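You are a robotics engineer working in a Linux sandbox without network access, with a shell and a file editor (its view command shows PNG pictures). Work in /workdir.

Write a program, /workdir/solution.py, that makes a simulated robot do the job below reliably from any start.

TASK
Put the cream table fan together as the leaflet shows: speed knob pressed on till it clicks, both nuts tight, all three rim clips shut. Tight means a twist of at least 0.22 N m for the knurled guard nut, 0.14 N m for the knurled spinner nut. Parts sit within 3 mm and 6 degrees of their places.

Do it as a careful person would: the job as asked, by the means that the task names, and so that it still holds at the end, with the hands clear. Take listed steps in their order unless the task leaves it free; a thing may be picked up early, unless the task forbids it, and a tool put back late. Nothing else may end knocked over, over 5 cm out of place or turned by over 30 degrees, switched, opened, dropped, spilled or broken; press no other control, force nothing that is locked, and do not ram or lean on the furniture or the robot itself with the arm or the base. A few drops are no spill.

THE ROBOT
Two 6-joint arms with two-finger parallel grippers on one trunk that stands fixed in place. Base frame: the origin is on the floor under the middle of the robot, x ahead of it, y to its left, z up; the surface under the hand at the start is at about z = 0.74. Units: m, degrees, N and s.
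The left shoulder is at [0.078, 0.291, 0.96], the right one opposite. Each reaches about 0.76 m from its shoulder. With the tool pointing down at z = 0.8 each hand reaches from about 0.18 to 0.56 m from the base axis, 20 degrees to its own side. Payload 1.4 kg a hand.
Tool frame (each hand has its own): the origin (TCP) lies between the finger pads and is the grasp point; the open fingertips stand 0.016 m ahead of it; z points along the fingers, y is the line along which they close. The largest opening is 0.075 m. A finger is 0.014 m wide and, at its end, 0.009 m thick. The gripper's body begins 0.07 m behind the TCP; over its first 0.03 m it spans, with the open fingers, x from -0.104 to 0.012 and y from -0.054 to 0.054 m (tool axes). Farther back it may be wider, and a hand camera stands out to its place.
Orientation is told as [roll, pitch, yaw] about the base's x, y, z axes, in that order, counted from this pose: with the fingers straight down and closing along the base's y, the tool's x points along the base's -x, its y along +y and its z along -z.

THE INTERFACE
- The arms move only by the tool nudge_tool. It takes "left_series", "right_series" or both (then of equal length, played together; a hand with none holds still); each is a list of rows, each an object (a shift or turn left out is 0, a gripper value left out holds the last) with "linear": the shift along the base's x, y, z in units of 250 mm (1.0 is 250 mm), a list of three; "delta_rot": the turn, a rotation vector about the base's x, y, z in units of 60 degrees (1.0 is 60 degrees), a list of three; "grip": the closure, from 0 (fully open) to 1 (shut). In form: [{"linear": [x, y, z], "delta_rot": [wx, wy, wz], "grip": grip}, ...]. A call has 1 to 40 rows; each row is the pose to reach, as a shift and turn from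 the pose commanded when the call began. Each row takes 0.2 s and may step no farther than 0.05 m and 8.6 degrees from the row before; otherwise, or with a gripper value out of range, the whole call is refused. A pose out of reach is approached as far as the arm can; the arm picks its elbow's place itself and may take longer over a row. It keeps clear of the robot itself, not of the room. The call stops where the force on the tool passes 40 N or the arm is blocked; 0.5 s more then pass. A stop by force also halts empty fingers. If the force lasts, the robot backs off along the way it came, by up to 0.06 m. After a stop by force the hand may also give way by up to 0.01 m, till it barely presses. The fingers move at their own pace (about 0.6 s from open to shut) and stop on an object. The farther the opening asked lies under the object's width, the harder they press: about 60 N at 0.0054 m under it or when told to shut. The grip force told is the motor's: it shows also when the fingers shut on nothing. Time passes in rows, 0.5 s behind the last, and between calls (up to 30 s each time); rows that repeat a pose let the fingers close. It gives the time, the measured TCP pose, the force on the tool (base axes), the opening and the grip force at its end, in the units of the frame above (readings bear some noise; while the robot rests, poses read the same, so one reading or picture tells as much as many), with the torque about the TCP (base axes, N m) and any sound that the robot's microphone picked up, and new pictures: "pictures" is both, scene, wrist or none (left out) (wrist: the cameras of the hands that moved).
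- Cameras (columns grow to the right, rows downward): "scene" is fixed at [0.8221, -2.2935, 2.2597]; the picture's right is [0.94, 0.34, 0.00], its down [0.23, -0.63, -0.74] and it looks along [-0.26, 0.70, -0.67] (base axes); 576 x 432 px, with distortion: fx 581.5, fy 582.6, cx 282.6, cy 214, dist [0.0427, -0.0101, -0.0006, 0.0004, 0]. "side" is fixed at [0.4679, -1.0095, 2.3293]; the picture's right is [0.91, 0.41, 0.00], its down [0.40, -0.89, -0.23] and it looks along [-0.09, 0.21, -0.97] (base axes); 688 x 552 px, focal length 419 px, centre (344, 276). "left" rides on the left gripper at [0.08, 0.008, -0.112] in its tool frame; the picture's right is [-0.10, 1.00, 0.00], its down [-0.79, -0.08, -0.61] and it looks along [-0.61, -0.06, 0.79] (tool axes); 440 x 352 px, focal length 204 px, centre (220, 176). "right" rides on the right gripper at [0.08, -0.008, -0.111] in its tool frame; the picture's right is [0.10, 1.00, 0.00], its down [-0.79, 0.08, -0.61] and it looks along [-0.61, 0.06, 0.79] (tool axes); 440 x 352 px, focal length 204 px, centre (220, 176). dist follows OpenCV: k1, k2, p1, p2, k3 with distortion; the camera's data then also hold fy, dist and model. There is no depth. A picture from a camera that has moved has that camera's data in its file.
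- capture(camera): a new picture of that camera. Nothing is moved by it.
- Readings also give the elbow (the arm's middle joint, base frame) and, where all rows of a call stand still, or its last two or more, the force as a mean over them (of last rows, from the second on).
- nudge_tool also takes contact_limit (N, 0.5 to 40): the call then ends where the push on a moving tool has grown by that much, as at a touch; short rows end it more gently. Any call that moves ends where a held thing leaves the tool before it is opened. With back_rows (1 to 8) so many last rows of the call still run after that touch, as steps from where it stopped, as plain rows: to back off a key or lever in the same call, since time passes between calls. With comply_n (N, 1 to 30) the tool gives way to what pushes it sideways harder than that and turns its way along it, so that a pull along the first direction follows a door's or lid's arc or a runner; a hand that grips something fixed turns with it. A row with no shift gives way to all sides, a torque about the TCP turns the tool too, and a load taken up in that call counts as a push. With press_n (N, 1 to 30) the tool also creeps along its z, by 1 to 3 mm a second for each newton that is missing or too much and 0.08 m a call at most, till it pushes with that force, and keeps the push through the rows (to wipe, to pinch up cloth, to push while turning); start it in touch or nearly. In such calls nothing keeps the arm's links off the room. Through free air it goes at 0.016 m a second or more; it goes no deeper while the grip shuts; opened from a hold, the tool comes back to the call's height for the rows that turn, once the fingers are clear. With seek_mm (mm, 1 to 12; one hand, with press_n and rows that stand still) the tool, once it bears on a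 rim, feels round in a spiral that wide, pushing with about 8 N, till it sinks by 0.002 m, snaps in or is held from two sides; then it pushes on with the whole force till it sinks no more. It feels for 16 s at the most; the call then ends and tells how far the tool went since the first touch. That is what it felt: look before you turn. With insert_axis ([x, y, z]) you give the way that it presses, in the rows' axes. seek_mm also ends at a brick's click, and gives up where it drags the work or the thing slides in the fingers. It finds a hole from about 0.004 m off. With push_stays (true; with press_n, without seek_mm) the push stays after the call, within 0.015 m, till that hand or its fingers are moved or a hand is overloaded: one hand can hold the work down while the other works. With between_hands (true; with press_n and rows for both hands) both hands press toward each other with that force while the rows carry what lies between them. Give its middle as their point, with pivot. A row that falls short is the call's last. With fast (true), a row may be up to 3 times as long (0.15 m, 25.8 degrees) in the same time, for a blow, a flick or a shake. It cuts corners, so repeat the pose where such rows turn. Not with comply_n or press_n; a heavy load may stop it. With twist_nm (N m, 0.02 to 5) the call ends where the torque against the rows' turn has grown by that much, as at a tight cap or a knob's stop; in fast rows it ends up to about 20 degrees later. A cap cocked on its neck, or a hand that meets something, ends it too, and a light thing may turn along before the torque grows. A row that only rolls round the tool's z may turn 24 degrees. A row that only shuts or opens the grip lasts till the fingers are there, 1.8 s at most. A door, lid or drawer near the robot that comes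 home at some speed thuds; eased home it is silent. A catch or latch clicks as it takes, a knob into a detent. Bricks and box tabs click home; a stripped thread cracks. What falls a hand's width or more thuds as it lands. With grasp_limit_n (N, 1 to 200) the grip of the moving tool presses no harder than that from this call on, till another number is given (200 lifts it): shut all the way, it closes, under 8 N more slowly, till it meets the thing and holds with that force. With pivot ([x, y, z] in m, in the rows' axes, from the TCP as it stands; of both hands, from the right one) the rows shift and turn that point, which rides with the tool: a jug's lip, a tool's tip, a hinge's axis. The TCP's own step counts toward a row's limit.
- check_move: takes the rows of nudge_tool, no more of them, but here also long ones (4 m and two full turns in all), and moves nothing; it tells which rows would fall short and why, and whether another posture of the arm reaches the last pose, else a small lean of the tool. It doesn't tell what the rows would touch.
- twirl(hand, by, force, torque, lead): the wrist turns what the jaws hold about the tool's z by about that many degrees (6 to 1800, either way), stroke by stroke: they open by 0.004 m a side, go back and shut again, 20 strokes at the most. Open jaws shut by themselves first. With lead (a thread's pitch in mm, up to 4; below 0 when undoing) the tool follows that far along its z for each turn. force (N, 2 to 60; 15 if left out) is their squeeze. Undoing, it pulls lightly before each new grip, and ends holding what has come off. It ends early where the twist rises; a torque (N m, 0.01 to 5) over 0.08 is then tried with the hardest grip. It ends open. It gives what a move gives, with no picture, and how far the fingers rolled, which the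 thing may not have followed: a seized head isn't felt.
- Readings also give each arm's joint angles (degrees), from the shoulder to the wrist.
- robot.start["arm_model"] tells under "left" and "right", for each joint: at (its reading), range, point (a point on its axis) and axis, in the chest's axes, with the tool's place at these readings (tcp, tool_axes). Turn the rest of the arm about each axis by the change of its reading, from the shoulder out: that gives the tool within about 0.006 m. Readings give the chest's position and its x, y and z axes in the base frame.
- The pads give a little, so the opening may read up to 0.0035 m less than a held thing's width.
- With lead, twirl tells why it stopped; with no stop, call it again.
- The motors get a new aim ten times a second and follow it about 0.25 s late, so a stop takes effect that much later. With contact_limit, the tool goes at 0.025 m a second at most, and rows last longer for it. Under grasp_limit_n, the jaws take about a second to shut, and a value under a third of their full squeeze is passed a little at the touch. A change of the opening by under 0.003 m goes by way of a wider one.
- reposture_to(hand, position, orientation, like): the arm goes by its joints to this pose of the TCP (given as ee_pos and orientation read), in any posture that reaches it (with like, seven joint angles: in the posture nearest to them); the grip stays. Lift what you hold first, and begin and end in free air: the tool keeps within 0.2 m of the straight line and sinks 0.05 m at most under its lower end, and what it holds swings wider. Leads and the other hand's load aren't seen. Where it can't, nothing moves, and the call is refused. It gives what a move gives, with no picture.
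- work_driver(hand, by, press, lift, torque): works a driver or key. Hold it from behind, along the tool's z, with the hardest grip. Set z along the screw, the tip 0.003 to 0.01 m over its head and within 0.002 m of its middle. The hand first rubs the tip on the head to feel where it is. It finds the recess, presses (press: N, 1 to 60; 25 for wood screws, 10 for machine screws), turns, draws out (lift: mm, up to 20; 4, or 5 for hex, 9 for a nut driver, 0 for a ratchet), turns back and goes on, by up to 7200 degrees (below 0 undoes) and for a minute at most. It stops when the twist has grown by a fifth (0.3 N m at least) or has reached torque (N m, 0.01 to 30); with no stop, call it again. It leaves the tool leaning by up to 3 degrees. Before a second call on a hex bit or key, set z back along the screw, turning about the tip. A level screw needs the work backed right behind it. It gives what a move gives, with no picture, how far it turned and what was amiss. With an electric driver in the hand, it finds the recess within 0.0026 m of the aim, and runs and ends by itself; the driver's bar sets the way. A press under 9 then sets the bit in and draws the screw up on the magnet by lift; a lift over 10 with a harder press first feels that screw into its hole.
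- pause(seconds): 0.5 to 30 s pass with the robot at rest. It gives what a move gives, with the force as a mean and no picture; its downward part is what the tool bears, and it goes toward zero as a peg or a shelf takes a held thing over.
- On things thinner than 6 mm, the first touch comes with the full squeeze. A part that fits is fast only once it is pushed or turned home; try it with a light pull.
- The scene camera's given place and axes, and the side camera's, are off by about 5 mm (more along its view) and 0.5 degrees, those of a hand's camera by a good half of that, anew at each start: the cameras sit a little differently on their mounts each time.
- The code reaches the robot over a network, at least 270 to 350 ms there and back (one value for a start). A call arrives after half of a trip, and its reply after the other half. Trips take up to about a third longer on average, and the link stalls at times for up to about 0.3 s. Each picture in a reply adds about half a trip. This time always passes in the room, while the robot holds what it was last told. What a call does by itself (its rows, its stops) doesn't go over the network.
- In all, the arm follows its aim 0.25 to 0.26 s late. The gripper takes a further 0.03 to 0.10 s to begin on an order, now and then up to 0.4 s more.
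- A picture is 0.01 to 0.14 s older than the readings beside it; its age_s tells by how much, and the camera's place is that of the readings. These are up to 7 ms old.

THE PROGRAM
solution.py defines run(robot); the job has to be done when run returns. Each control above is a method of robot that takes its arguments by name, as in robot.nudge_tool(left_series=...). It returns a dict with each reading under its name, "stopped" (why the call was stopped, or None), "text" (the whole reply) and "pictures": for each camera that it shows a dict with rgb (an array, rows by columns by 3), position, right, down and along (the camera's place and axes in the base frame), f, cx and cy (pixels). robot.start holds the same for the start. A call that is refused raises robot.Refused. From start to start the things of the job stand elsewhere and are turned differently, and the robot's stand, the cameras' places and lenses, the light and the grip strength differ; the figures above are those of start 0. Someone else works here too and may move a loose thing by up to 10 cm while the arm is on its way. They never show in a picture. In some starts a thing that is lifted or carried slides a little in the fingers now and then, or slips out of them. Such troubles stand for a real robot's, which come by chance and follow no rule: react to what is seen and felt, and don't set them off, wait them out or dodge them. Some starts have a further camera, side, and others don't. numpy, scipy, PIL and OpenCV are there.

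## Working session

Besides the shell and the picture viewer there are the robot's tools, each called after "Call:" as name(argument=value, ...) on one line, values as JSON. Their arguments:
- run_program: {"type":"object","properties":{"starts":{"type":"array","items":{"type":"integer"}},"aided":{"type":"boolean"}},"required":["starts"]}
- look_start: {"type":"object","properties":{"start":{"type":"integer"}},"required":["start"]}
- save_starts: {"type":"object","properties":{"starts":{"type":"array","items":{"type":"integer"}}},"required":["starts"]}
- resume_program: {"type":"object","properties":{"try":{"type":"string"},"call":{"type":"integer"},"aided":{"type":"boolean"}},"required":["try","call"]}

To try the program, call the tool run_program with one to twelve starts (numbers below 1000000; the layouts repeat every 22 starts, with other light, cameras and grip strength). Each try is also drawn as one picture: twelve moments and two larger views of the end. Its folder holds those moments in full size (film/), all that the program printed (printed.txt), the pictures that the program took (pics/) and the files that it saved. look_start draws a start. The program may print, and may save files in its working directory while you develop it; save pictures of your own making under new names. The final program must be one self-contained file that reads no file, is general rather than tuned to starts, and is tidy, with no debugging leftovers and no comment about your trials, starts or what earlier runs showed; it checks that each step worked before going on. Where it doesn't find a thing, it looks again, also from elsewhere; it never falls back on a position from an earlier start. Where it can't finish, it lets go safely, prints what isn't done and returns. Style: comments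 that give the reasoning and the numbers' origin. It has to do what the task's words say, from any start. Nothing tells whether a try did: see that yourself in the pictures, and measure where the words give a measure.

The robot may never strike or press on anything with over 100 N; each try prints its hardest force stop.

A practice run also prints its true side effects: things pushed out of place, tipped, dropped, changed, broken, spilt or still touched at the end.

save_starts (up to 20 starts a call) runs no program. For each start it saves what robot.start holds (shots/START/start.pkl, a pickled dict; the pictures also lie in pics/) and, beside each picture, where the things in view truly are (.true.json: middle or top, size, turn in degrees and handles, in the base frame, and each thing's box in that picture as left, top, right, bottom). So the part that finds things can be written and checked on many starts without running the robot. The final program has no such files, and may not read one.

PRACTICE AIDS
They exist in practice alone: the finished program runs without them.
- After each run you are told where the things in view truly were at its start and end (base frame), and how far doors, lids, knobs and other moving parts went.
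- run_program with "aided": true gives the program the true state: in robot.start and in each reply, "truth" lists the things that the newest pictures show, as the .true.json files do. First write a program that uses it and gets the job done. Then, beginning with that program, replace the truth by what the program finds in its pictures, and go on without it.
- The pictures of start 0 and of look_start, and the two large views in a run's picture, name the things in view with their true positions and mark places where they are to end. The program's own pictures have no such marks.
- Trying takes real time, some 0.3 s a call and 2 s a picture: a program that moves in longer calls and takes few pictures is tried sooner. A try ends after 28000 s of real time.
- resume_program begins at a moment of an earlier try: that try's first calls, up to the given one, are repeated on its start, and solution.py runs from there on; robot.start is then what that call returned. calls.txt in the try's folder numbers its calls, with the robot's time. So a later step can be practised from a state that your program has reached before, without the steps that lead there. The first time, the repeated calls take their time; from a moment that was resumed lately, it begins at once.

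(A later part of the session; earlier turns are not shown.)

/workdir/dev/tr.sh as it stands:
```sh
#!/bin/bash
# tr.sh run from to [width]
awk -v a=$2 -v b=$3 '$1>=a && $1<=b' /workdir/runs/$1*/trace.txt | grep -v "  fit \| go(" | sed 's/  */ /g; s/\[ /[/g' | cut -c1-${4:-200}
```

```bash
cd /workdir; dev/tr.sh 034_start137 75 215 190 | grep -v "lean_on\|settle\|watch(\|locate(.*False" | cut -c1-200 | head -90
```

```text
 77 167 refit(speed knob,(v),(0.004,0.004,0.001,0,0,3),(8,6,4,3,2,1.5)) -> True [504.7 58.1 739.9] y0.0 t0.0 err[1.7 -2.2 -0.1] tt0 
 77 167 confirm(speed knob,(v)) -> None [504.7 58.1 739.9] y0.0 t0.0 err[1.7 -2.2 -0.1] tt0 
 79 170 refit(speed knob,(v),(0.002,0.002,0.001,0,0,3),(8,6,4,3,2,1.5)) -> True [504.9 58.3 740. ] y0.0 t0.0 err[2. -2.1 -0. ] tt0 
 79 170 confirm(speed knob,(v),0.002) -> None [504.9 58.3 740. ] y0.0 t0.0 err[2. -2.1 -0. ] tt0 
 81 175 grip(left,0) -> {} w25.5 F58.0 
 83 177 track_load(left,(v)) -> None [503.1 58.7 776.8] y-0.1 t0.5 err[2.2 -1.7 0.8] tt1 
 83 177 = -> Plan(1.79 left row8 way26 turn160) 
 83 177 bring(left,([0. -0.098 0.024],.),0.03,0.013)
 85 184 !! left stopped in row 12 (left hand): the held thing left the tool; the commanded pose is now the measured one | heard: thud | stopped in row 12 (left hand): the held thing left the
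 85 184 XX go the speed knob has slipped out of the fingers
 85 184 XX bring the speed knob has slipped out of the fingers
 85 184 XX put_on the speed knob has slipped out of the fingers
 85 184 XX fit_knob the speed knob has slipped out of the fingers
 86 184 TRUTH speed knob fresh [0.449, 0.066, 0.749] z [0.74, 0.758] yaw -34.0 tilt 180 from fan [-30.7 87.1 9. ]
 86 184 clear_hands()
 87 188 find_again(speed knob)
 105 234 locate(speed knob,(v,v,v,v)) -> True [450.2 56. 740.8] y0.0 t0.0 
 105 234 fit_knob()
 105 234 put_on(speed knob,[0. -0.098 0.024],None,0.03,0.009,0.003)
 105 234 fetch(speed knob,{},None)
 105 234 pick(speed knob,Plan(1.62 left row8 way25 turn170))
 106 236 grip(left,0.0506,30) -> {} w50.5 F0.1 
 109 242 refit(speed knob,(v),(0.004,0.004,0.001,0,0,3),(8,6,4,3,2,1.5)) -> True [451.4 55.9 740.6] y0.0 t0.0 err[1.5 -2.6 0.6] tt180 
 109 242 confirm(speed knob,(v)) -> None [451.4 55.9 740.6] y0.0 t0.0 err[1.5 -2.6 0.6] tt180 
 111 245 refit(speed knob,(v),(0.002,0.002,0.001,0,0,3),(8,6,4,3,2,1.5)) -> True [451.4 55.8 740.5] y0.0 t0.0 err[1.5 -2.7 0.5] tt180 
 111 245 confirm(speed knob,(v),0.002) -> None [451.4 55.8 740.5] y0.0 t0.0 err[1.5 -2.7 0.5] tt180 
 113 251 grip(left,0) -> {} w25.2 F58.2 
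 115 252 track_load(left,(v)) -> None [448.4 53.8 777.5] y0.0 t1.4 err[1.4 -4.7 0.5] tt180 | on fan [-29.6 82.8 37.5] true [-33.1 85.3 37. ] y4 
 115 252 = -> Plan(1.62 left row8 way25 turn170) 
 115 252 bring(left,([0. -0.098 0.024],.),0.03,0.013)
 119 266 track_fan((v,v)) -> None [420.9 -31.2 741. ] y-38.1 t0.0 err[0.8 -2.2 1. ] y0.1 tt0 
 119 266 track_load(left,(v,v)) -> None [360.3 -105.8 797.4] y132.2 t0.8 err[1. -2.2 0.4] tt178 | on fan [-1.6 -96.1 56.4] true [-1.4 -96.2 57. ] y136 
 121 273 align(left,([0. -0.098 0.024],.),0.013,True)
 123 273 track_fan((v,v)) -> None [420.7 -31.7 741.2] y-38.2 t0.0 err[0.6 -2.8 1.2] y0.1 tt0 
 123 273 track_load(left,(v,v)) -> None [360. -108.5 778.5] y132.0 t0.1 err[1.7 -1.9 0.5] tt179 | on fan [-0.2 -97.8 37.3] true [-0.4 -99.2 38. ] y136 
 123 273 = -> True cpu4
 123 273 lower(left,([0. -0.098 0.024],.),0.009)
 124 276 feel_in(left,([0.354 -0.111 0.786],.),([0.001 0. -0.004],.))
 125 282 = -> 0.00906 
 125 282 lift_off(left,[0. -0.098 0.024],0.013)
 126 284 = -> True 
 128 291 align(left,([0. -0.098 0.024],.),0.013,True)
 130 291 track_fan((v,v)) -> None [420.6 -31.3 741. ] y-38.1 t0.0 err[0.5 -2.4 1. ] y0.2 tt0 
 130 291 track_load(left,(v,v)) -> None [360.5 -107.7 777.8] y131.9 t0.3 err[2.1 -1.2 -0.2] tt179 | on fan [-0.2 -97.2 36.8] true [-0.4 -99.2 38. ] y135 
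 130 291 lower(left,([0. -0.098 0.024],.),0.009)
 131 294 feel_in(left,([0.354 -0.111 0.786],.),([-0. -0. -0.004],.))
 132 300 = -> 0.009275 
 132 300 lift_off(left,[0. -0.098 0.024],0.013)
 133 302 = -> True 
 135 309 align(left,([0. -0.098 0.024],.),0.013,True)
 137 309 track_fan((v,v)) -> None [420.5 -31.3 740.9] y-38.2 t0.0 err[0.4 -2.4 0.9] y0.1 tt0 
 137 309 track_load(left,(v,v)) -> None [360.4 -108.6 777.8] y131.9 t0.3 err[1.1 -2.1 -0.2] tt179 | on fan [0.6 -97.9 36.9] true [0.4 -98.6 38. ] y135 
 140 319 lower(left,([0. -0.098 0.024],.),0.009)
 141 322 feel_in(left,([0.354 -0.111 0.786],.),([-0. -0. -0.004],.))
 142 327 = -> 0.009054 
 142 327 lift_off(left,[0. -0.098 0.024],0.013)
 143 330 = -> True 
 146 340 align(left,([0. -0.098 0.024],.),0.013,True)
 148 340 track_fan((v,v)) -> None [420.9 -31.3 740.9] y-38.1 t0.0 err[0.8 -2.3 0.9] y0.1 tt0 
 148 340 track_load(left,(v,v)) -> None [359.8 -107.3 777. ] y132.0 t0.3 err[2.5 -1.7 -0. ] tt179 | on fan [-1.2 -97.5 36.1] true [-1.8 -99. 37. ] y135 
 151 350 XX put_on the speed knob does not go on
 151 350 XX fit_knob the speed knob does not go on
 152 350 TRUTH speed knob fresh [0.36, -0.1, 0.787] z [0.777, 0.797] yaw 96.0 tilt 176 from fan [-1.8 -99. 47. ]
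 152 350 clear_hands()
 153 355 lift_off(left,[-0.001 -0.098 0.035],0.007632)
 154 357 = -> True 
 154 357 set_down(left,([0.451 0.056 0.741],.))
 161 374 grip(left,0.0506) -> {} w51.1 F0.1 
 164 382 fit_knob()
 164 382 put_on(speed knob,[0. -0.098 0.024],None,0.03,0.009,0.003)
 164 382 fetch(speed knob,{},None)
 164 382 pick(speed knob,Plan(1.30 left row8 way25 turn170))
 167 389 refit(speed knob,(v),(0.004,0.004,0.001,0,0,3),(8,6,4,3,2,1.5)) -> True [451.1 54.9 740.1] y0.2 t0.0 err[1.2 -3.6 0.1] tt180 
 167 389 confirm(speed knob,(v)) -> None [451.1 54.9 740.1] y0.2 t0.0 err[1.2 -3.6 0.1] tt180 
 171 393 refit(speed knob,(v),(0.002,0.002,0.001,0,0,3),(8,6,4,3,2,1.5)) -> True [451.4 54.5 740. ] y0.2 t0.0 err[1.5 -4. 0. ] tt180 
 171 393 confirm(speed knob,(v),0.002) -> None [451.4 54.5 740. ] y0.2 t0.0 err[1.5 -4. 0. ] tt180 
 174 402 grip(left,0) -> {} w25.2 F58.0 
 176 404 track_load(left,(v)) -> None [450.4 53.6 777. ] y0.6 t1.1 err[1.5 -4.9 1. ] tt180 | on fan [-29.1 85. 36.1] true [-31.5 86.5 36. ] y2 
 176 404 = -> Plan(1.30 left row8 way25 turn170) 
 176 404 bring(left,([0. -0.098 0.024],.),0.03,0.013)
 182 420 track_fan((v,v)) -> None [420.9 -31.2 740.8] y-38.2 t0.0 err[0.8 -2.3 0.8] y0.1 tt0 
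 182 420 track_load(left,(v,v)) -> None [358.5 -108.8 799.9] y132.2 t0.3 err[2.2 -1.3 -0.1] tt178 | on fan [-1.1 -99.6 59.1] true [-1.4 -101.2 60. ] y134 
 184 426 align(left,([0. -0.098 0.024],.),0.013,True)
 186 426 track_fan((v,v)) -> None [420.8 -31.4 741. ] y-38.2 t0.0 err[0.7 -2.5 1. ] y0.1 tt0 
 186 426 track_load(left,(v,v)) -> None [360.9 -109. 777.2] y131.6 t0.1 err[2.6 -1.5 0.2] tt179 | on fan [0.9 -98.1 36.2] true [0.2 -100. 37. ] y133 
 189 437 = -> True 
 189 437 lower(left,([0. -0.098 0.024],.),0.009)
 190 439 feel_in(left,([0.355 -0.11 0.788],.),([0.001 0.001 -0.004],.))
 191 444 = -> 0.008941 
 191 444 lift_off(left,[0. -0.098 0.024],0.013)
```

```bash
cd /workdir; ls; wc -l src/*.py; ls runs 2>/dev/null | tail -30
```

```text
dev
pics
runs
shots
solution.py
src
start0
   321 src/a_base.py
   193 src/b_calib.py
   188 src/c_move.py
   174 src/d_fit.py
    77 src/d_tint.py
    73 src/d_unknown.py
   168 src/e_shapes.py
   214 src/f_plan.py
   218 src/g_find.py
   344 src/h_carry.py
   538 src/i_build.py
  2508 total
031_start108
031_start109
031_start86
031_start87
031_start98
032_start114
032_start120
032_start121
032_start123
032_start124
032_start125
032_start126
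032_start127
032_start128
032_start129
032_start130
032_start131
033_start131
034_start1
034_start128
034_start131
034_start134
034_start135
034_start137
034_start138
034_start139
034_start140
034_start144
034_start22
034_start31
```

```bash
cd /workdir; cat src/a_base.py src/c_move.py
```

```text
from functools import lru_cache

import cv2
import numpy as np
from scipy import ndimage, sparse
from scipy.spatial import cKDTree
from scipy.spatial.distance import cdist
from scipy.spatial.transform import Rotation

HANDS = ("left", "right")
UP = np.array([0.0, 0.0, 1.0])
TABLE = 0.74                        # height of the bench, from the task
DOWN = np.diag([-1.0, 1.0, -1.0])   # tool axes at orientation [0, 0, 0]
OPEN = 0.075                        # widest opening of the fingers
REAL_JOINTS = [0, 1, 3, 4, 5, 6]    # the readings list a third joint that does not move


class Trouble(Exception):
    """A step that cannot be done."""


# ---------------------------------------------------------------- geometry

def norm(v):
    return np.linalg.norm(v, axis=-1)


def unit(v):
    return np.asarray(v) / np.maximum(norm(v), 1e-12)[..., None]


def turn(rotvec):
    """Rotation matrices of rotation vectors (radians)."""
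    rotvec = np.asarray(rotvec, float)
    return Rotation.from_rotvec(rotvec.reshape(-1, 3)).as_matrix().reshape(rotvec.shape + (3,))


def rotvec(R):
    return Rotation.from_matrix(np.reshape(R, (-1, 3, 3))).as_rotvec().reshape(np.shape(R)[:-1])


def about(axis, degrees):
    return turn(np.radians(degrees)[..., None] * np.asarray(axis, float))


def spin(degrees):
    return about(UP, np.asarray(degrees, float))


def inverse(R):
    return np.swapaxes(R, -1, -2)


def apply(R, v):
    return np.einsum("...ij,...j->...i", R, v)


def wrap(degrees, period=360.0):
    return (degrees + period / 2) % period - period / 2


def bearing(v):
    v = np.asarray(v)
    return np.degrees(np.arctan2(v[..., 1], v[..., 0]))


def heading(degrees):
    a = np.radians(degrees)
    return np.stack([np.cos(a), np.sin(a), np.zeros_like(a)], -1)


def angle_about(axis, u, v):
    """Signed angle (radians) that takes u to v round the axis."""
    return np.arctan2(np.cross(u, v) @ axis, (u * v).sum(-1) - (u @ axis) * (v @ axis))


def relative(frame, pose):
    """A pose, told in a frame."""
    return frame[1].T @ (pose[0] - frame[0]), frame[1].T @ pose[1]


def compose(frame, pose):
    return frame[0] + apply(frame[1], pose[0]), frame[1] @ pose[1]


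def raised(pose, height):
    return pose[0] + height * UP, pose[1]


def grid(*axes):
    """All combinations of the axes' values, as one flat array for each axis."""
    return [values.ravel() for values in np.meshgrid(*axes, indexing="ij")]


def tool(azimuth, lean, roll=0.0):
    """Tool axes: fingers leaning from straight down towards an azimuth, then rolled."""
    return spin(azimuth) @ about([0, -1, 0], np.asarray(lean, float)) @ DOWN @ spin(roll)


# ---------------------------------------------------------------- arms

class Chain:
    """Geometry of a six-joint arm, given at the joint angles `home`."""

    def __init__(self, home, limits, points, axes, tcp, frame):
        self.home, self.limits, self.points, self.axes, self.tcp, self.frame = home, limits, points, axes, tcp, frame

    def moved(self, shift, R):
        return Chain(self.home, self.limits, self.points @ R.T + shift, self.axes @ R.T,
                     R @ self.tcp + shift, R @ self.frame)

    def forward(self, q):
        """TCP, tool axes, and each joint's point and axis, for any stack of joint angles."""
        R, t = np.broadcast_to(np.eye(3), q.shape[:-1] + (3, 3)), np.zeros(q.shape[:-1] + (3,))
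        points, axes = [], []
        for i in range(6):
            points.append(R @ self.points[i] + t)
            axes.append(R @ self.axes[i])
            R = R @ turn((q[..., i] - self.home[i])[..., None] * self.axes[i])
            t = points[-1] - R @ self.points[i]
        return R @ self.tcp + t, R @ self.frame, np.stack(points, -2), np.stack(axes, -2)

    def solve(self, p, R):
        """Joint angles (elbow up) for any stack of poses; NaN where out of reach.

        Joints 2 to 4 are parallel and joints 5 and 6 meet in a point that lies in the
        arm's plane, so the angles follow one after the other."""
        P, A = self.points, self.axes
        normal, z0 = A[1], self.frame[:, 2]
        wrist0 = P[5] + A[5] * ((P[4] - P[5]) @ A[5])
        wrist = p + R @ (self.frame.T @ (wrist0 - self.tcp))
        d1 = angle_about(A[0], np.cross(normal, UP), wrist - P[0])
        undo = turn(-d1[..., None] * A[0])
        wrist, R = apply(undo, wrist - P[0]) + P[0], undo @ R
        side = np.sign(np.cross(normal, z0) @ A[4])
        pitch = angle_about(normal, A[4], side * np.cross(normal, R[..., 2]))
        pitched = turn(pitch[..., None] * normal)
        R = inverse(pitched) @ R
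        d5 = angle_about(A[4], z0, R[..., 2])
        d6 = angle_about(A[5], self.frame[:, 0], apply(turn(-d5[..., None] * A[4]), R[..., 0]))
        span = wrist + pitched @ (P[3] - wrist0) - P[1]
        upper, fore = P[2] - P[1], P[3] - P[2]
        bend = (norm(span) ** 2 - upper @ upper - fore @ fore) / (2 * norm(upper) * norm(fore))
        d3 = np.arccos(np.clip(bend, -1, 1)) - angle_about(normal, upper, fore)
        d2 = angle_about(normal, upper + turn(d3[..., None] * normal) @ fore, span)
        q = self.home + np.stack([d1, d2, d3, pitch - d2 - d3, d5, d6], -1)
        middle = self.limits.mean(1)
        q = middle + wrap(q - middle, 2 * np.pi)
        return np.where((np.abs(bend) < 1)[..., None], q, np.nan)


class Arm:
    """One arm: its readings, and the errors that separate them from the truth."""

    # Rough masses (kg) of the links behind joints 2 to 6; they only shape the sag,
    # whose size is calibrated.
    MASSES = (1.3, 0.9, 0.4, 0.4, 0.7)
    # The errors: 6 joint zeros (rad); the camera's shift (m) and turn (rad) on its mount; the sag
    # of joints 2 to 4 (rad per N m); the shoulder's shift and turn on the trunk.
    EXPECTED = np.r_[np.zeros(12), np.radians([0.05, 0.13, 0.33]), np.zeros(6)]
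    SPREAD = np.r_[np.radians([2, 0.5, 0.5, 2, 2, 2]), [0.004] * 3, np.radians([0.25] * 3),
                   np.radians([0.015, 0.05, 0.08]), [0.0015] * 3, np.radians([0.3] * 3)]
    # Play in the gears (rad): the upright first joint trails its motor, the wrist
    # joints hang to the side that gravity pulls them to.
    TRAIL = np.radians(0.11)
    HANG = np.radians([0, 0, 0, 0.2, 0.25, 0])
    # N m per rad by which a joint's command lies beyond it, from the force that is read in pushes.
    SPRINGS = np.array([80.0, 80.0, 80.0, 10.0, 10.0, 10.0])

    def __init__(self, start, name):
        model = start["arm_model"][name]
        self.name = name
        self.side = 1 if name == "left" else -1
        self.told = Chain(np.radians(model["at"])[REAL_JOINTS], np.radians(model["range"])[REAL_JOINTS],
                          np.array(model["point"])[REAL_JOINTS], unit(np.array(model["axis"])[REAL_JOINTS]),
                          np.array(model["tcp"]), turn(rotvec(np.array(model["tool_axes"]).T))
                          ).moved(np.array(start["chest position"]), np.array(start["chest axes"]).T)
        self.levelled = self.told       # the same arm, once the trunk's own lean is known
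        self.q = self.told.home.copy()  # joint readings
        self.trailing = 0.0             # side of the first joint's play, -1 to 1
        self.set_errors(self.EXPECTED)

    def set_errors(self, errors):
        self.errors = errors.copy()
        self.shoulder = self.levelled.points[0]
        R = turn(errors[18:21])
        chain = self.levelled.moved(errors[15:18] + self.shoulder - R @ self.shoulder, R)
        self.forward, self.solve = chain.forward, chain.solve

    def margin(self, q):
        """Degrees by which true joint angles keep from the nearest limit (-99 where out of reach).

        The straight arm is a limit too: each mm of reach that is left counts as 1.5 degrees."""
        P, A = self.told.points, self.told.axes
        upper, fore = P[2] - P[1], P[3] - P[2]
        bend = q[..., 2] - self.told.home[2] + angle_about(A[1], upper, fore)
        reach = 1500 * (norm(upper) + norm(fore)) * (1 - np.cos(bend / 2))
        q = q - self.errors[:6]
        room = np.degrees(np.minimum(q - self.told.limits[:, 0], self.told.limits[:, 1] - q))
        return np.nan_to_num(np.minimum(room.min(-1), reach), nan=-99.0)

    def weight(self, q):
        """Torque of gravity about each joint."""
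        _, R, P, A = self.told.forward(q)
        middles = ((P[..., 1, :] + P[..., 2, :]) / 2, (P[..., 2, :] + P[..., 3, :]) / 2,
                   P[..., 3, :], P[..., 4, :], P[..., 5, :] + 0.03 * R[..., 2])
        torque = np.zeros(q.shape)
        for link, (middle, mass) in enumerate(zip(middles, self.MASSES), 1):
            moment = np.cross(middle[..., None, :] - P, -9.8 * mass * UP)
            torque[..., :link + 1] += (moment * A).sum(-1)[..., :link + 1]
        return torque

    def strain(self, q):
        """How far the joints' commands must lie beyond q for the fingertips to push straight down with 1 N."""
        p, R, P, A = self.forward(q)
        return -np.cross(A, (p + 0.016 * R[..., 2])[..., None, :] - P)[..., 2] / self.SPRINGS

    def bias(self, q, trailing):
        """What the true joint angles have beyond the readings q."""
        torque = self.weight(q)
        bias = self.errors[:6] + self.HANG * np.tanh(torque / 0.1)
        bias[..., 0] -= self.TRAIL * trailing
        bias[..., 1:4] += self.errors[12:15] * torque[..., 1:4]
        return bias

    def correct(self, q, trailing, p, R):
        """True pose of something on the hand that is read at p, R."""
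        p0, R0 = self.told.forward(q)[:2]
        p1, R1 = self.forward(q + self.bias(q, trailing))[:2]
        return p1 + R1 @ R0.T @ (p - p0), R1 @ R0.T @ R

    def note(self, reply):
        """Take over the readings of a reply."""
        axes = Rotation.from_euler("xyz", reply[self.name + "_orientation"], degrees=True).as_matrix() @ DOWN
        self.read = np.array(reply[self.name + "_ee_pos"]), axes
        q = np.radians(reply[self.name + "_joint angles"])[REAL_JOINTS]
        finer = self.told.solve(*self.read)     # the pose is told more finely than the angles
        if np.abs(finer - q).max() < 0.02:
            q = finer
        self.trailing = float(np.clip(self.trailing + (q[0] - self.q[0]) / self.TRAIL, -1, 1))
        self.q = q
        self.width = reply[self.name + "_grip_width"]
        self.gripping = reply[self.name + "_grasp_force"] > 5

    def pose(self):
        """True pose of the tool."""
        return self.correct(self.q, self.trailing, *self.read)

    def joints(self):
        """True joint angles."""
        return self.q + self.bias(self.q, self.trailing)

    def reading_for(self, q):
        """The poses that are read when the true joint angles are q."""
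        near = q - self.bias(q - self.errors[:6], self.trailing)
        return self.told.forward(q - self.bias(near, self.trailing))[:2]


# ---------------------------------------------------------------- cameras

class View:
    """A picture of a hand's camera, with the camera's true place."""

    def __init__(self, arm, picture, other):
        self.arm, self.q, self.trailing = arm, arm.q.copy(), arm.trailing
        self.width, self.read_tool = arm.width, arm.read
        self.others = hand_solids(other.pose(), other.width)
        self.rgb = np.asarray(picture["rgb"])[..., :3]
        self.f = picture["f"]
        # The data count from a pixel's corner, the arrays from its middle.
        self.centre = np.array([picture["cx"], picture["cy"]]) - 0.5
        axes = np.array([picture["right"], picture["down"], picture["along"]]).T
        self.read = np.array(picture["position"], float), turn(rotvec(axes))
        self.p, self.R = self.modelled()
        self._levels = self._covered = None

    def modelled(self):
        """The camera's place as the arm's readings and errors give it."""
        p, R = self.arm.correct(self.q, self.trailing, *self.read)
        hand = R @ self.read[1].T @ self.read_tool[1]
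        return p + hand @ self.arm.errors[6:9], turn(hand @ self.arm.errors[9:12]) @ R

    def tool(self):
        """The tool's pose that goes with the camera's place."""
        p, R = self.arm.correct(self.q, self.trailing, *self.read_tool)
        eye, axes = self.modelled()
        return self.p + self.R @ axes.T @ (p - eye), self.R @ axes.T @ R

    def match_up(self, seen, true):
        """Move the camera so that what it shows at one pose comes to be at another."""
        self.p, self.R = compose(true, relative(seen, (self.p, self.R)))

    def levels(self):
        if self._levels is None:
            self._levels = cv2.GaussianBlur(self.rgb.astype(np.float32), (0, 0), 0.5)
        return self._levels

    def covered(self):
        if self._covered is None:
            self._covered = gripper_mask(self, 2)
        return self._covered

    def hidden(self, covers):
        """Pixels that the hands or some convex solids cover."""
        mask = self.covered().astype(np.uint8)
        for solid in list(covers) + self.others:
            if ((solid - self.p) @ self.R[:, 2]).min() > 0.03:
                cv2.fillConvexPoly(mask, cv2.convexHull(self.project(solid).round().astype(np.int32)), 1)
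        return mask > 0

    def project(self, points):
        local = (points - self.p) @ self.R
        return self.f * local[..., :2] / np.maximum(local[..., 2:], 1e-3) + self.centre

    def rays(self, pixels):
        flat = (np.asarray(pixels, float) - self.centre) / self.f
        return unit(np.concatenate([flat, np.ones_like(flat[..., :1])], -1) @ self.R.T)

    def on_plane(self, pixels, z):
        rays = self.rays(pixels)
        return self.p + rays * ((z - self.p[2]) / rays[..., 2:])


# ---------------------------------------------------------------- clearance

# Cross-sections of a finger: tool z, least and greatest x, thickness (from the task's
# figures and from the outline that one hand's camera sees of the other).
FINGER = np.array([[0.016, -0.008, 0.007, 0.006], [0.008, -0.015, 0.008, 0.009], [0.0, -0.021, 0.008, 0.010],
                   [-0.012, -0.031, 0.009, 0.014], [-0.025, -0.043, 0.009, 0.020], [-0.04, -0.058, 0.010, 0.030],
                   [-0.053, -0.092, 0.011, 0.038], [-0.066, -0.095, 0.012, 0.038]])
FINGER_POINTS = np.array([[x, y, z] for z, x0, x1, thick in FINGER for y in (0.0, thick)
                          for x in np.linspace(x0, x1, 2 + int((x1 - x0) / 0.014))])
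# Balls (x, y, z, radius) round the gripper's body, its motor, the camera and the camera's stalk.
HAND_BALLS = np.array([[x, y, -0.078, 0.017] for x in (-0.088, -0.06, -0.032, -0.004) for y in (-0.039, -0.013, 0.013, 0.039)]
                      + [[-0.044, 0, z, 0.031] for z in (-0.105, -0.135, -0.165)]
                      + [[0.088, y, -0.12, 0.016] for y in (-0.007, 0.007)]
                      + [[x, 0, -0.121, 0.012] for x in (0.02, 0.04, 0.06)])
FINGER_COUNT = 2 * len(FINGER_POINTS)
FOREARM = 6     # balls along it


def arm_balls(arm, q, width):
    """Centres and radii of balls that cover the fingers (first), the hand and the forearm (last)."""
    p, R, P, _ = arm.forward(q)
    finger = FINGER_POINTS + [0, width / 2, 0]
    local = np.r_[finger, finger * [1, -1, 1], HAND_BALLS[:, :3]]
    along = np.linspace(0, 1, FOREARM)[:, None]
    centres = np.concatenate([p[..., None, :] + local @ inverse(R), P[..., 4:5, :],
                              P[..., 3:4, :] * (1 - along) + P[..., 2:3, :] * along], -2)
    return centres, np.r_[np.zeros(FINGER_COUNT), HAND_BALLS[:, 3], 0.04, [0.045] * FOREARM]


def tube(inner, outer, low, high, centre=(0.0, 0.0)):
    """Distance function of an upright tube; with an inner radius of 0 it is a full cylinder."""
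    def distance(points):
        radius = norm(points[..., :2] - centre)
        out = np.maximum(radius - outer, inner - radius) if inner else radius - outer
        up = np.maximum(points[..., 2] - high, low - points[..., 2])
        return np.hypot(np.maximum(out, 0), np.maximum(up, 0)) + np.minimum(np.maximum(out, up), 0)
    return distance


def box(centre, half, R=np.eye(3)):
    """Distance function of a box."""
    def distance(points):
        out = np.abs((points - centre) @ R) - half
        return norm(np.maximum(out, 0)) + np.minimum(out.max(-1), 0)
    return distance


def clearance(obstacles, centres, radii):
    gap = np.full(centres.shape[:-2], 1.0)
    for distance in obstacles:
        gap = np.minimum(gap, (distance(centres) - radii).min(-1))
    return gap


def blend(start, end, shares):
    """Poses on the straight way between two poses."""
    (p0, R0), (p1, R1) = start, end
    shares = np.asarray(shares, float)[:, None]
    return p0 + shares * (p1 - p0), turn(shares * rotvec(R1 @ R0.T)) @ R0


# ---------------------------------------------------------------- motion

STIFFNESS = 600.0   # N per m by which the command lies beyond what the hand touches
HOP = 0.014         # friction swallows up to 8 mm of a move that turns back
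NO_LEAD = np.zeros(3), np.eye(3)


class Body:
    """The robot's controls, in true poses."""

    def __init__(self, robot):
        self.robot = robot
        self.arms = [Arm(robot.start, name) for name in HANDS]
        self.left, self.right = self.arms
        self.sounds = ""    # what the microphone has picked up
        self.take(robot.start)
        for arm in self.arms:
            arm.aim = arm.read      # the pose commanded last, from which a call's rows count
            # The camera's place on the hand, as it is read.
            arm.mount = relative(arm.read, View(arm, robot.start["pictures"][arm.name], self.other(arm)).read)

    def other(self, arm):
        return self.left if arm is self.right else self.right

    def take(self, reply):
        for arm in self.arms:
            arm.note(reply)
        self.sounds += reply.get("heard") or ""
        return reply

    def look(self, arm):
        """A picture of a hand's camera, taken anew if the arm has swayed or crept since its last readings."""
        for _ in range(4):
            view = View(arm, self.robot.capture(camera=arm.name)["pictures"][arm.name], self.other(arm))
            if norm(view.read[0] - compose(arm.read, arm.mount)[0]) < 0.0018:
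                break
            self.stay(arm, 1)
        return view

    def play(self, arm, p, R, width=None, **options):
        """Command a series of poses, given as they are read."""
        rows = [{"linear": (shift / 0.25).tolist(), "delta_rot": (np.degrees(swing) / 60).tolist()}
                for shift, swing in zip(p - arm.aim[0], rotvec(R @ arm.aim[1].T))]
        if width is not None:
            for row in rows:
                row["grip"] = float(np.clip(1 - width / OPEN, 0, 1))
        try:
            reply = self.take(self.robot.nudge_tool(**{arm.name + "_series": rows}, **options))
        except self.robot.Refused as why:
            raise Trouble(f"a move of the {arm.name} hand was refused: {why}")
        # After a stop the robot goes on from where the hand is.
        arm.aim = arm.read if reply["stopped"] else (p[-1], R[-1])
        return reply

    def stay(self, arm, rows, **options):
        """Play rows that stand still."""
        return self.play(arm, np.array([arm.aim[0]] * rows), np.array([arm.aim[1]] * rows), **options)

    def lag(self, arm, push=0.0):
        """The shift and turn by which the command lies beyond the hand, with a push (N) downward added.

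        Friction and a load account for a centimetre at most; any more would press on something."""
        shift, swing = arm.aim[0] - arm.read[0], rotvec(arm.aim[1] @ arm.read[1].T)
        return (shift * 0.01 / max(norm(shift), 0.01) - push / STIFFNESS * UP,
                turn(swing * 0.06 / max(norm(swing), 0.06)))

    def follow(self, arm, path, lead=NO_LEAD, push=0.0, step=0.035, swing=7.5, **options):
        """Follow a dense path of true joint angles, easing in and out; returns the last reply.

        lead: a shift and turn by which the command is to run ahead of the path.
        push: N with which fingertips that are in touch bear down. The wrist is far softer than the
              arm, so a command that merely lay lower would push sideways as much as down."""
        p, R = arm.reading_for(path + push * arm.strain(path))
        p, R = np.r_[[arm.aim[0]], p + lead[0]], np.r_[[arm.aim[1]], lead[1] @ R]
        cost = np.maximum(norm(np.diff(p, axis=0)) / step, np.degrees(norm(rotvec(R[1:] @ inverse(R[:-1])))) / swing)
        cost = np.r_[0, np.cumsum(cost + 1e-9)]
        count = int(np.ceil(cost[-1])) + 1
        pace = np.r_[0.5, np.ones(count - 2), 0.5] if count > 2 else np.array([0.5, 0.5])
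        places = np.interp(np.cumsum(pace) / pace.sum() * cost[-1], cost, np.arange(len(cost)))
        poses = [blend((p[k], R[k]), (p[k + 1], R[k + 1]), [place - k])
                 for place, k in zip(places, np.minimum(places.astype(int), len(p) - 2))]
        p, R = (np.concatenate(part + part[-1:]) for part in zip(*poses))
        for first in range(0, len(p), 40):
            reply = self.play(arm, p[first:first + 40], R[first:first + 40], **options)
            if reply["stopped"]:
                break
        return reply

    def trace(self, arm, p, R, **options):
        """Go through a dense series of true poses."""
        path = arm.solve(p, R)
        if np.isnan(path).any():
            raise Trouble(f"the {arm.name} hand cannot reach {np.round(p[-1], 3)}")
        return self.follow(arm, path, **options)

    def line(self, arm, p, R=None, **options):
        """Go straight to a true pose."""
        start = arm.pose()
        return self.trace(arm, *blend(start, (p, start[1] if R is None else R), np.linspace(0, 1, 11)[1:]), **options)

    def settle(self, arm, p, R, within=0.0006, tries=3):
        """Come down on a pose by a hop; returns by how much it is missed.

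        The joints' friction leaves a millimetre or two of a sideways move undone, and sets that free on the way
        down. After a hop the hand lags behind its command just as it will further down, to about 0.4 mm."""
        hop = next((hop for hop in (HOP, HOP / 2) if arm.margin(arm.solve(p + hop * UP, R)) > 0), 0.0)
        heights = hop * np.sin(np.linspace(0, np.pi, 11))[1:, None]
        for _ in range(tries):
            self.trace(arm, p + heights * UP, np.array([R] * len(heights)), lead=self.lag(arm), step=0.003, swing=4)
            miss, swing = arm.pose()[0] - p, np.degrees(norm(rotvec(R @ arm.pose()[1].T)))
            if norm(miss * [1, 1, 0.4]) < within and swing < 1000 * within:
                break
        return norm(miss)

    def lean_on(self, arm, push=0.0):
        """Push down with so many N from where the hand is; with none, the hand goes slack."""
        return self.follow(arm, arm.joints()[None], push=push, step=0.005, swing=2)

    def grip(self, arm, width, force=200.0, on=0.0):
        """Open the fingers to a width, or shut them (width 0) with a force on something that is `on` wide."""
        for _ in range(2):      # now and then they set off late, and are still on their way when the call ends
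            reply = self.stay(arm, 2, width=width, grasp_limit_n=force)
            if abs(arm.width - max(width, on)) < 0.003:
                break
        return reply
```

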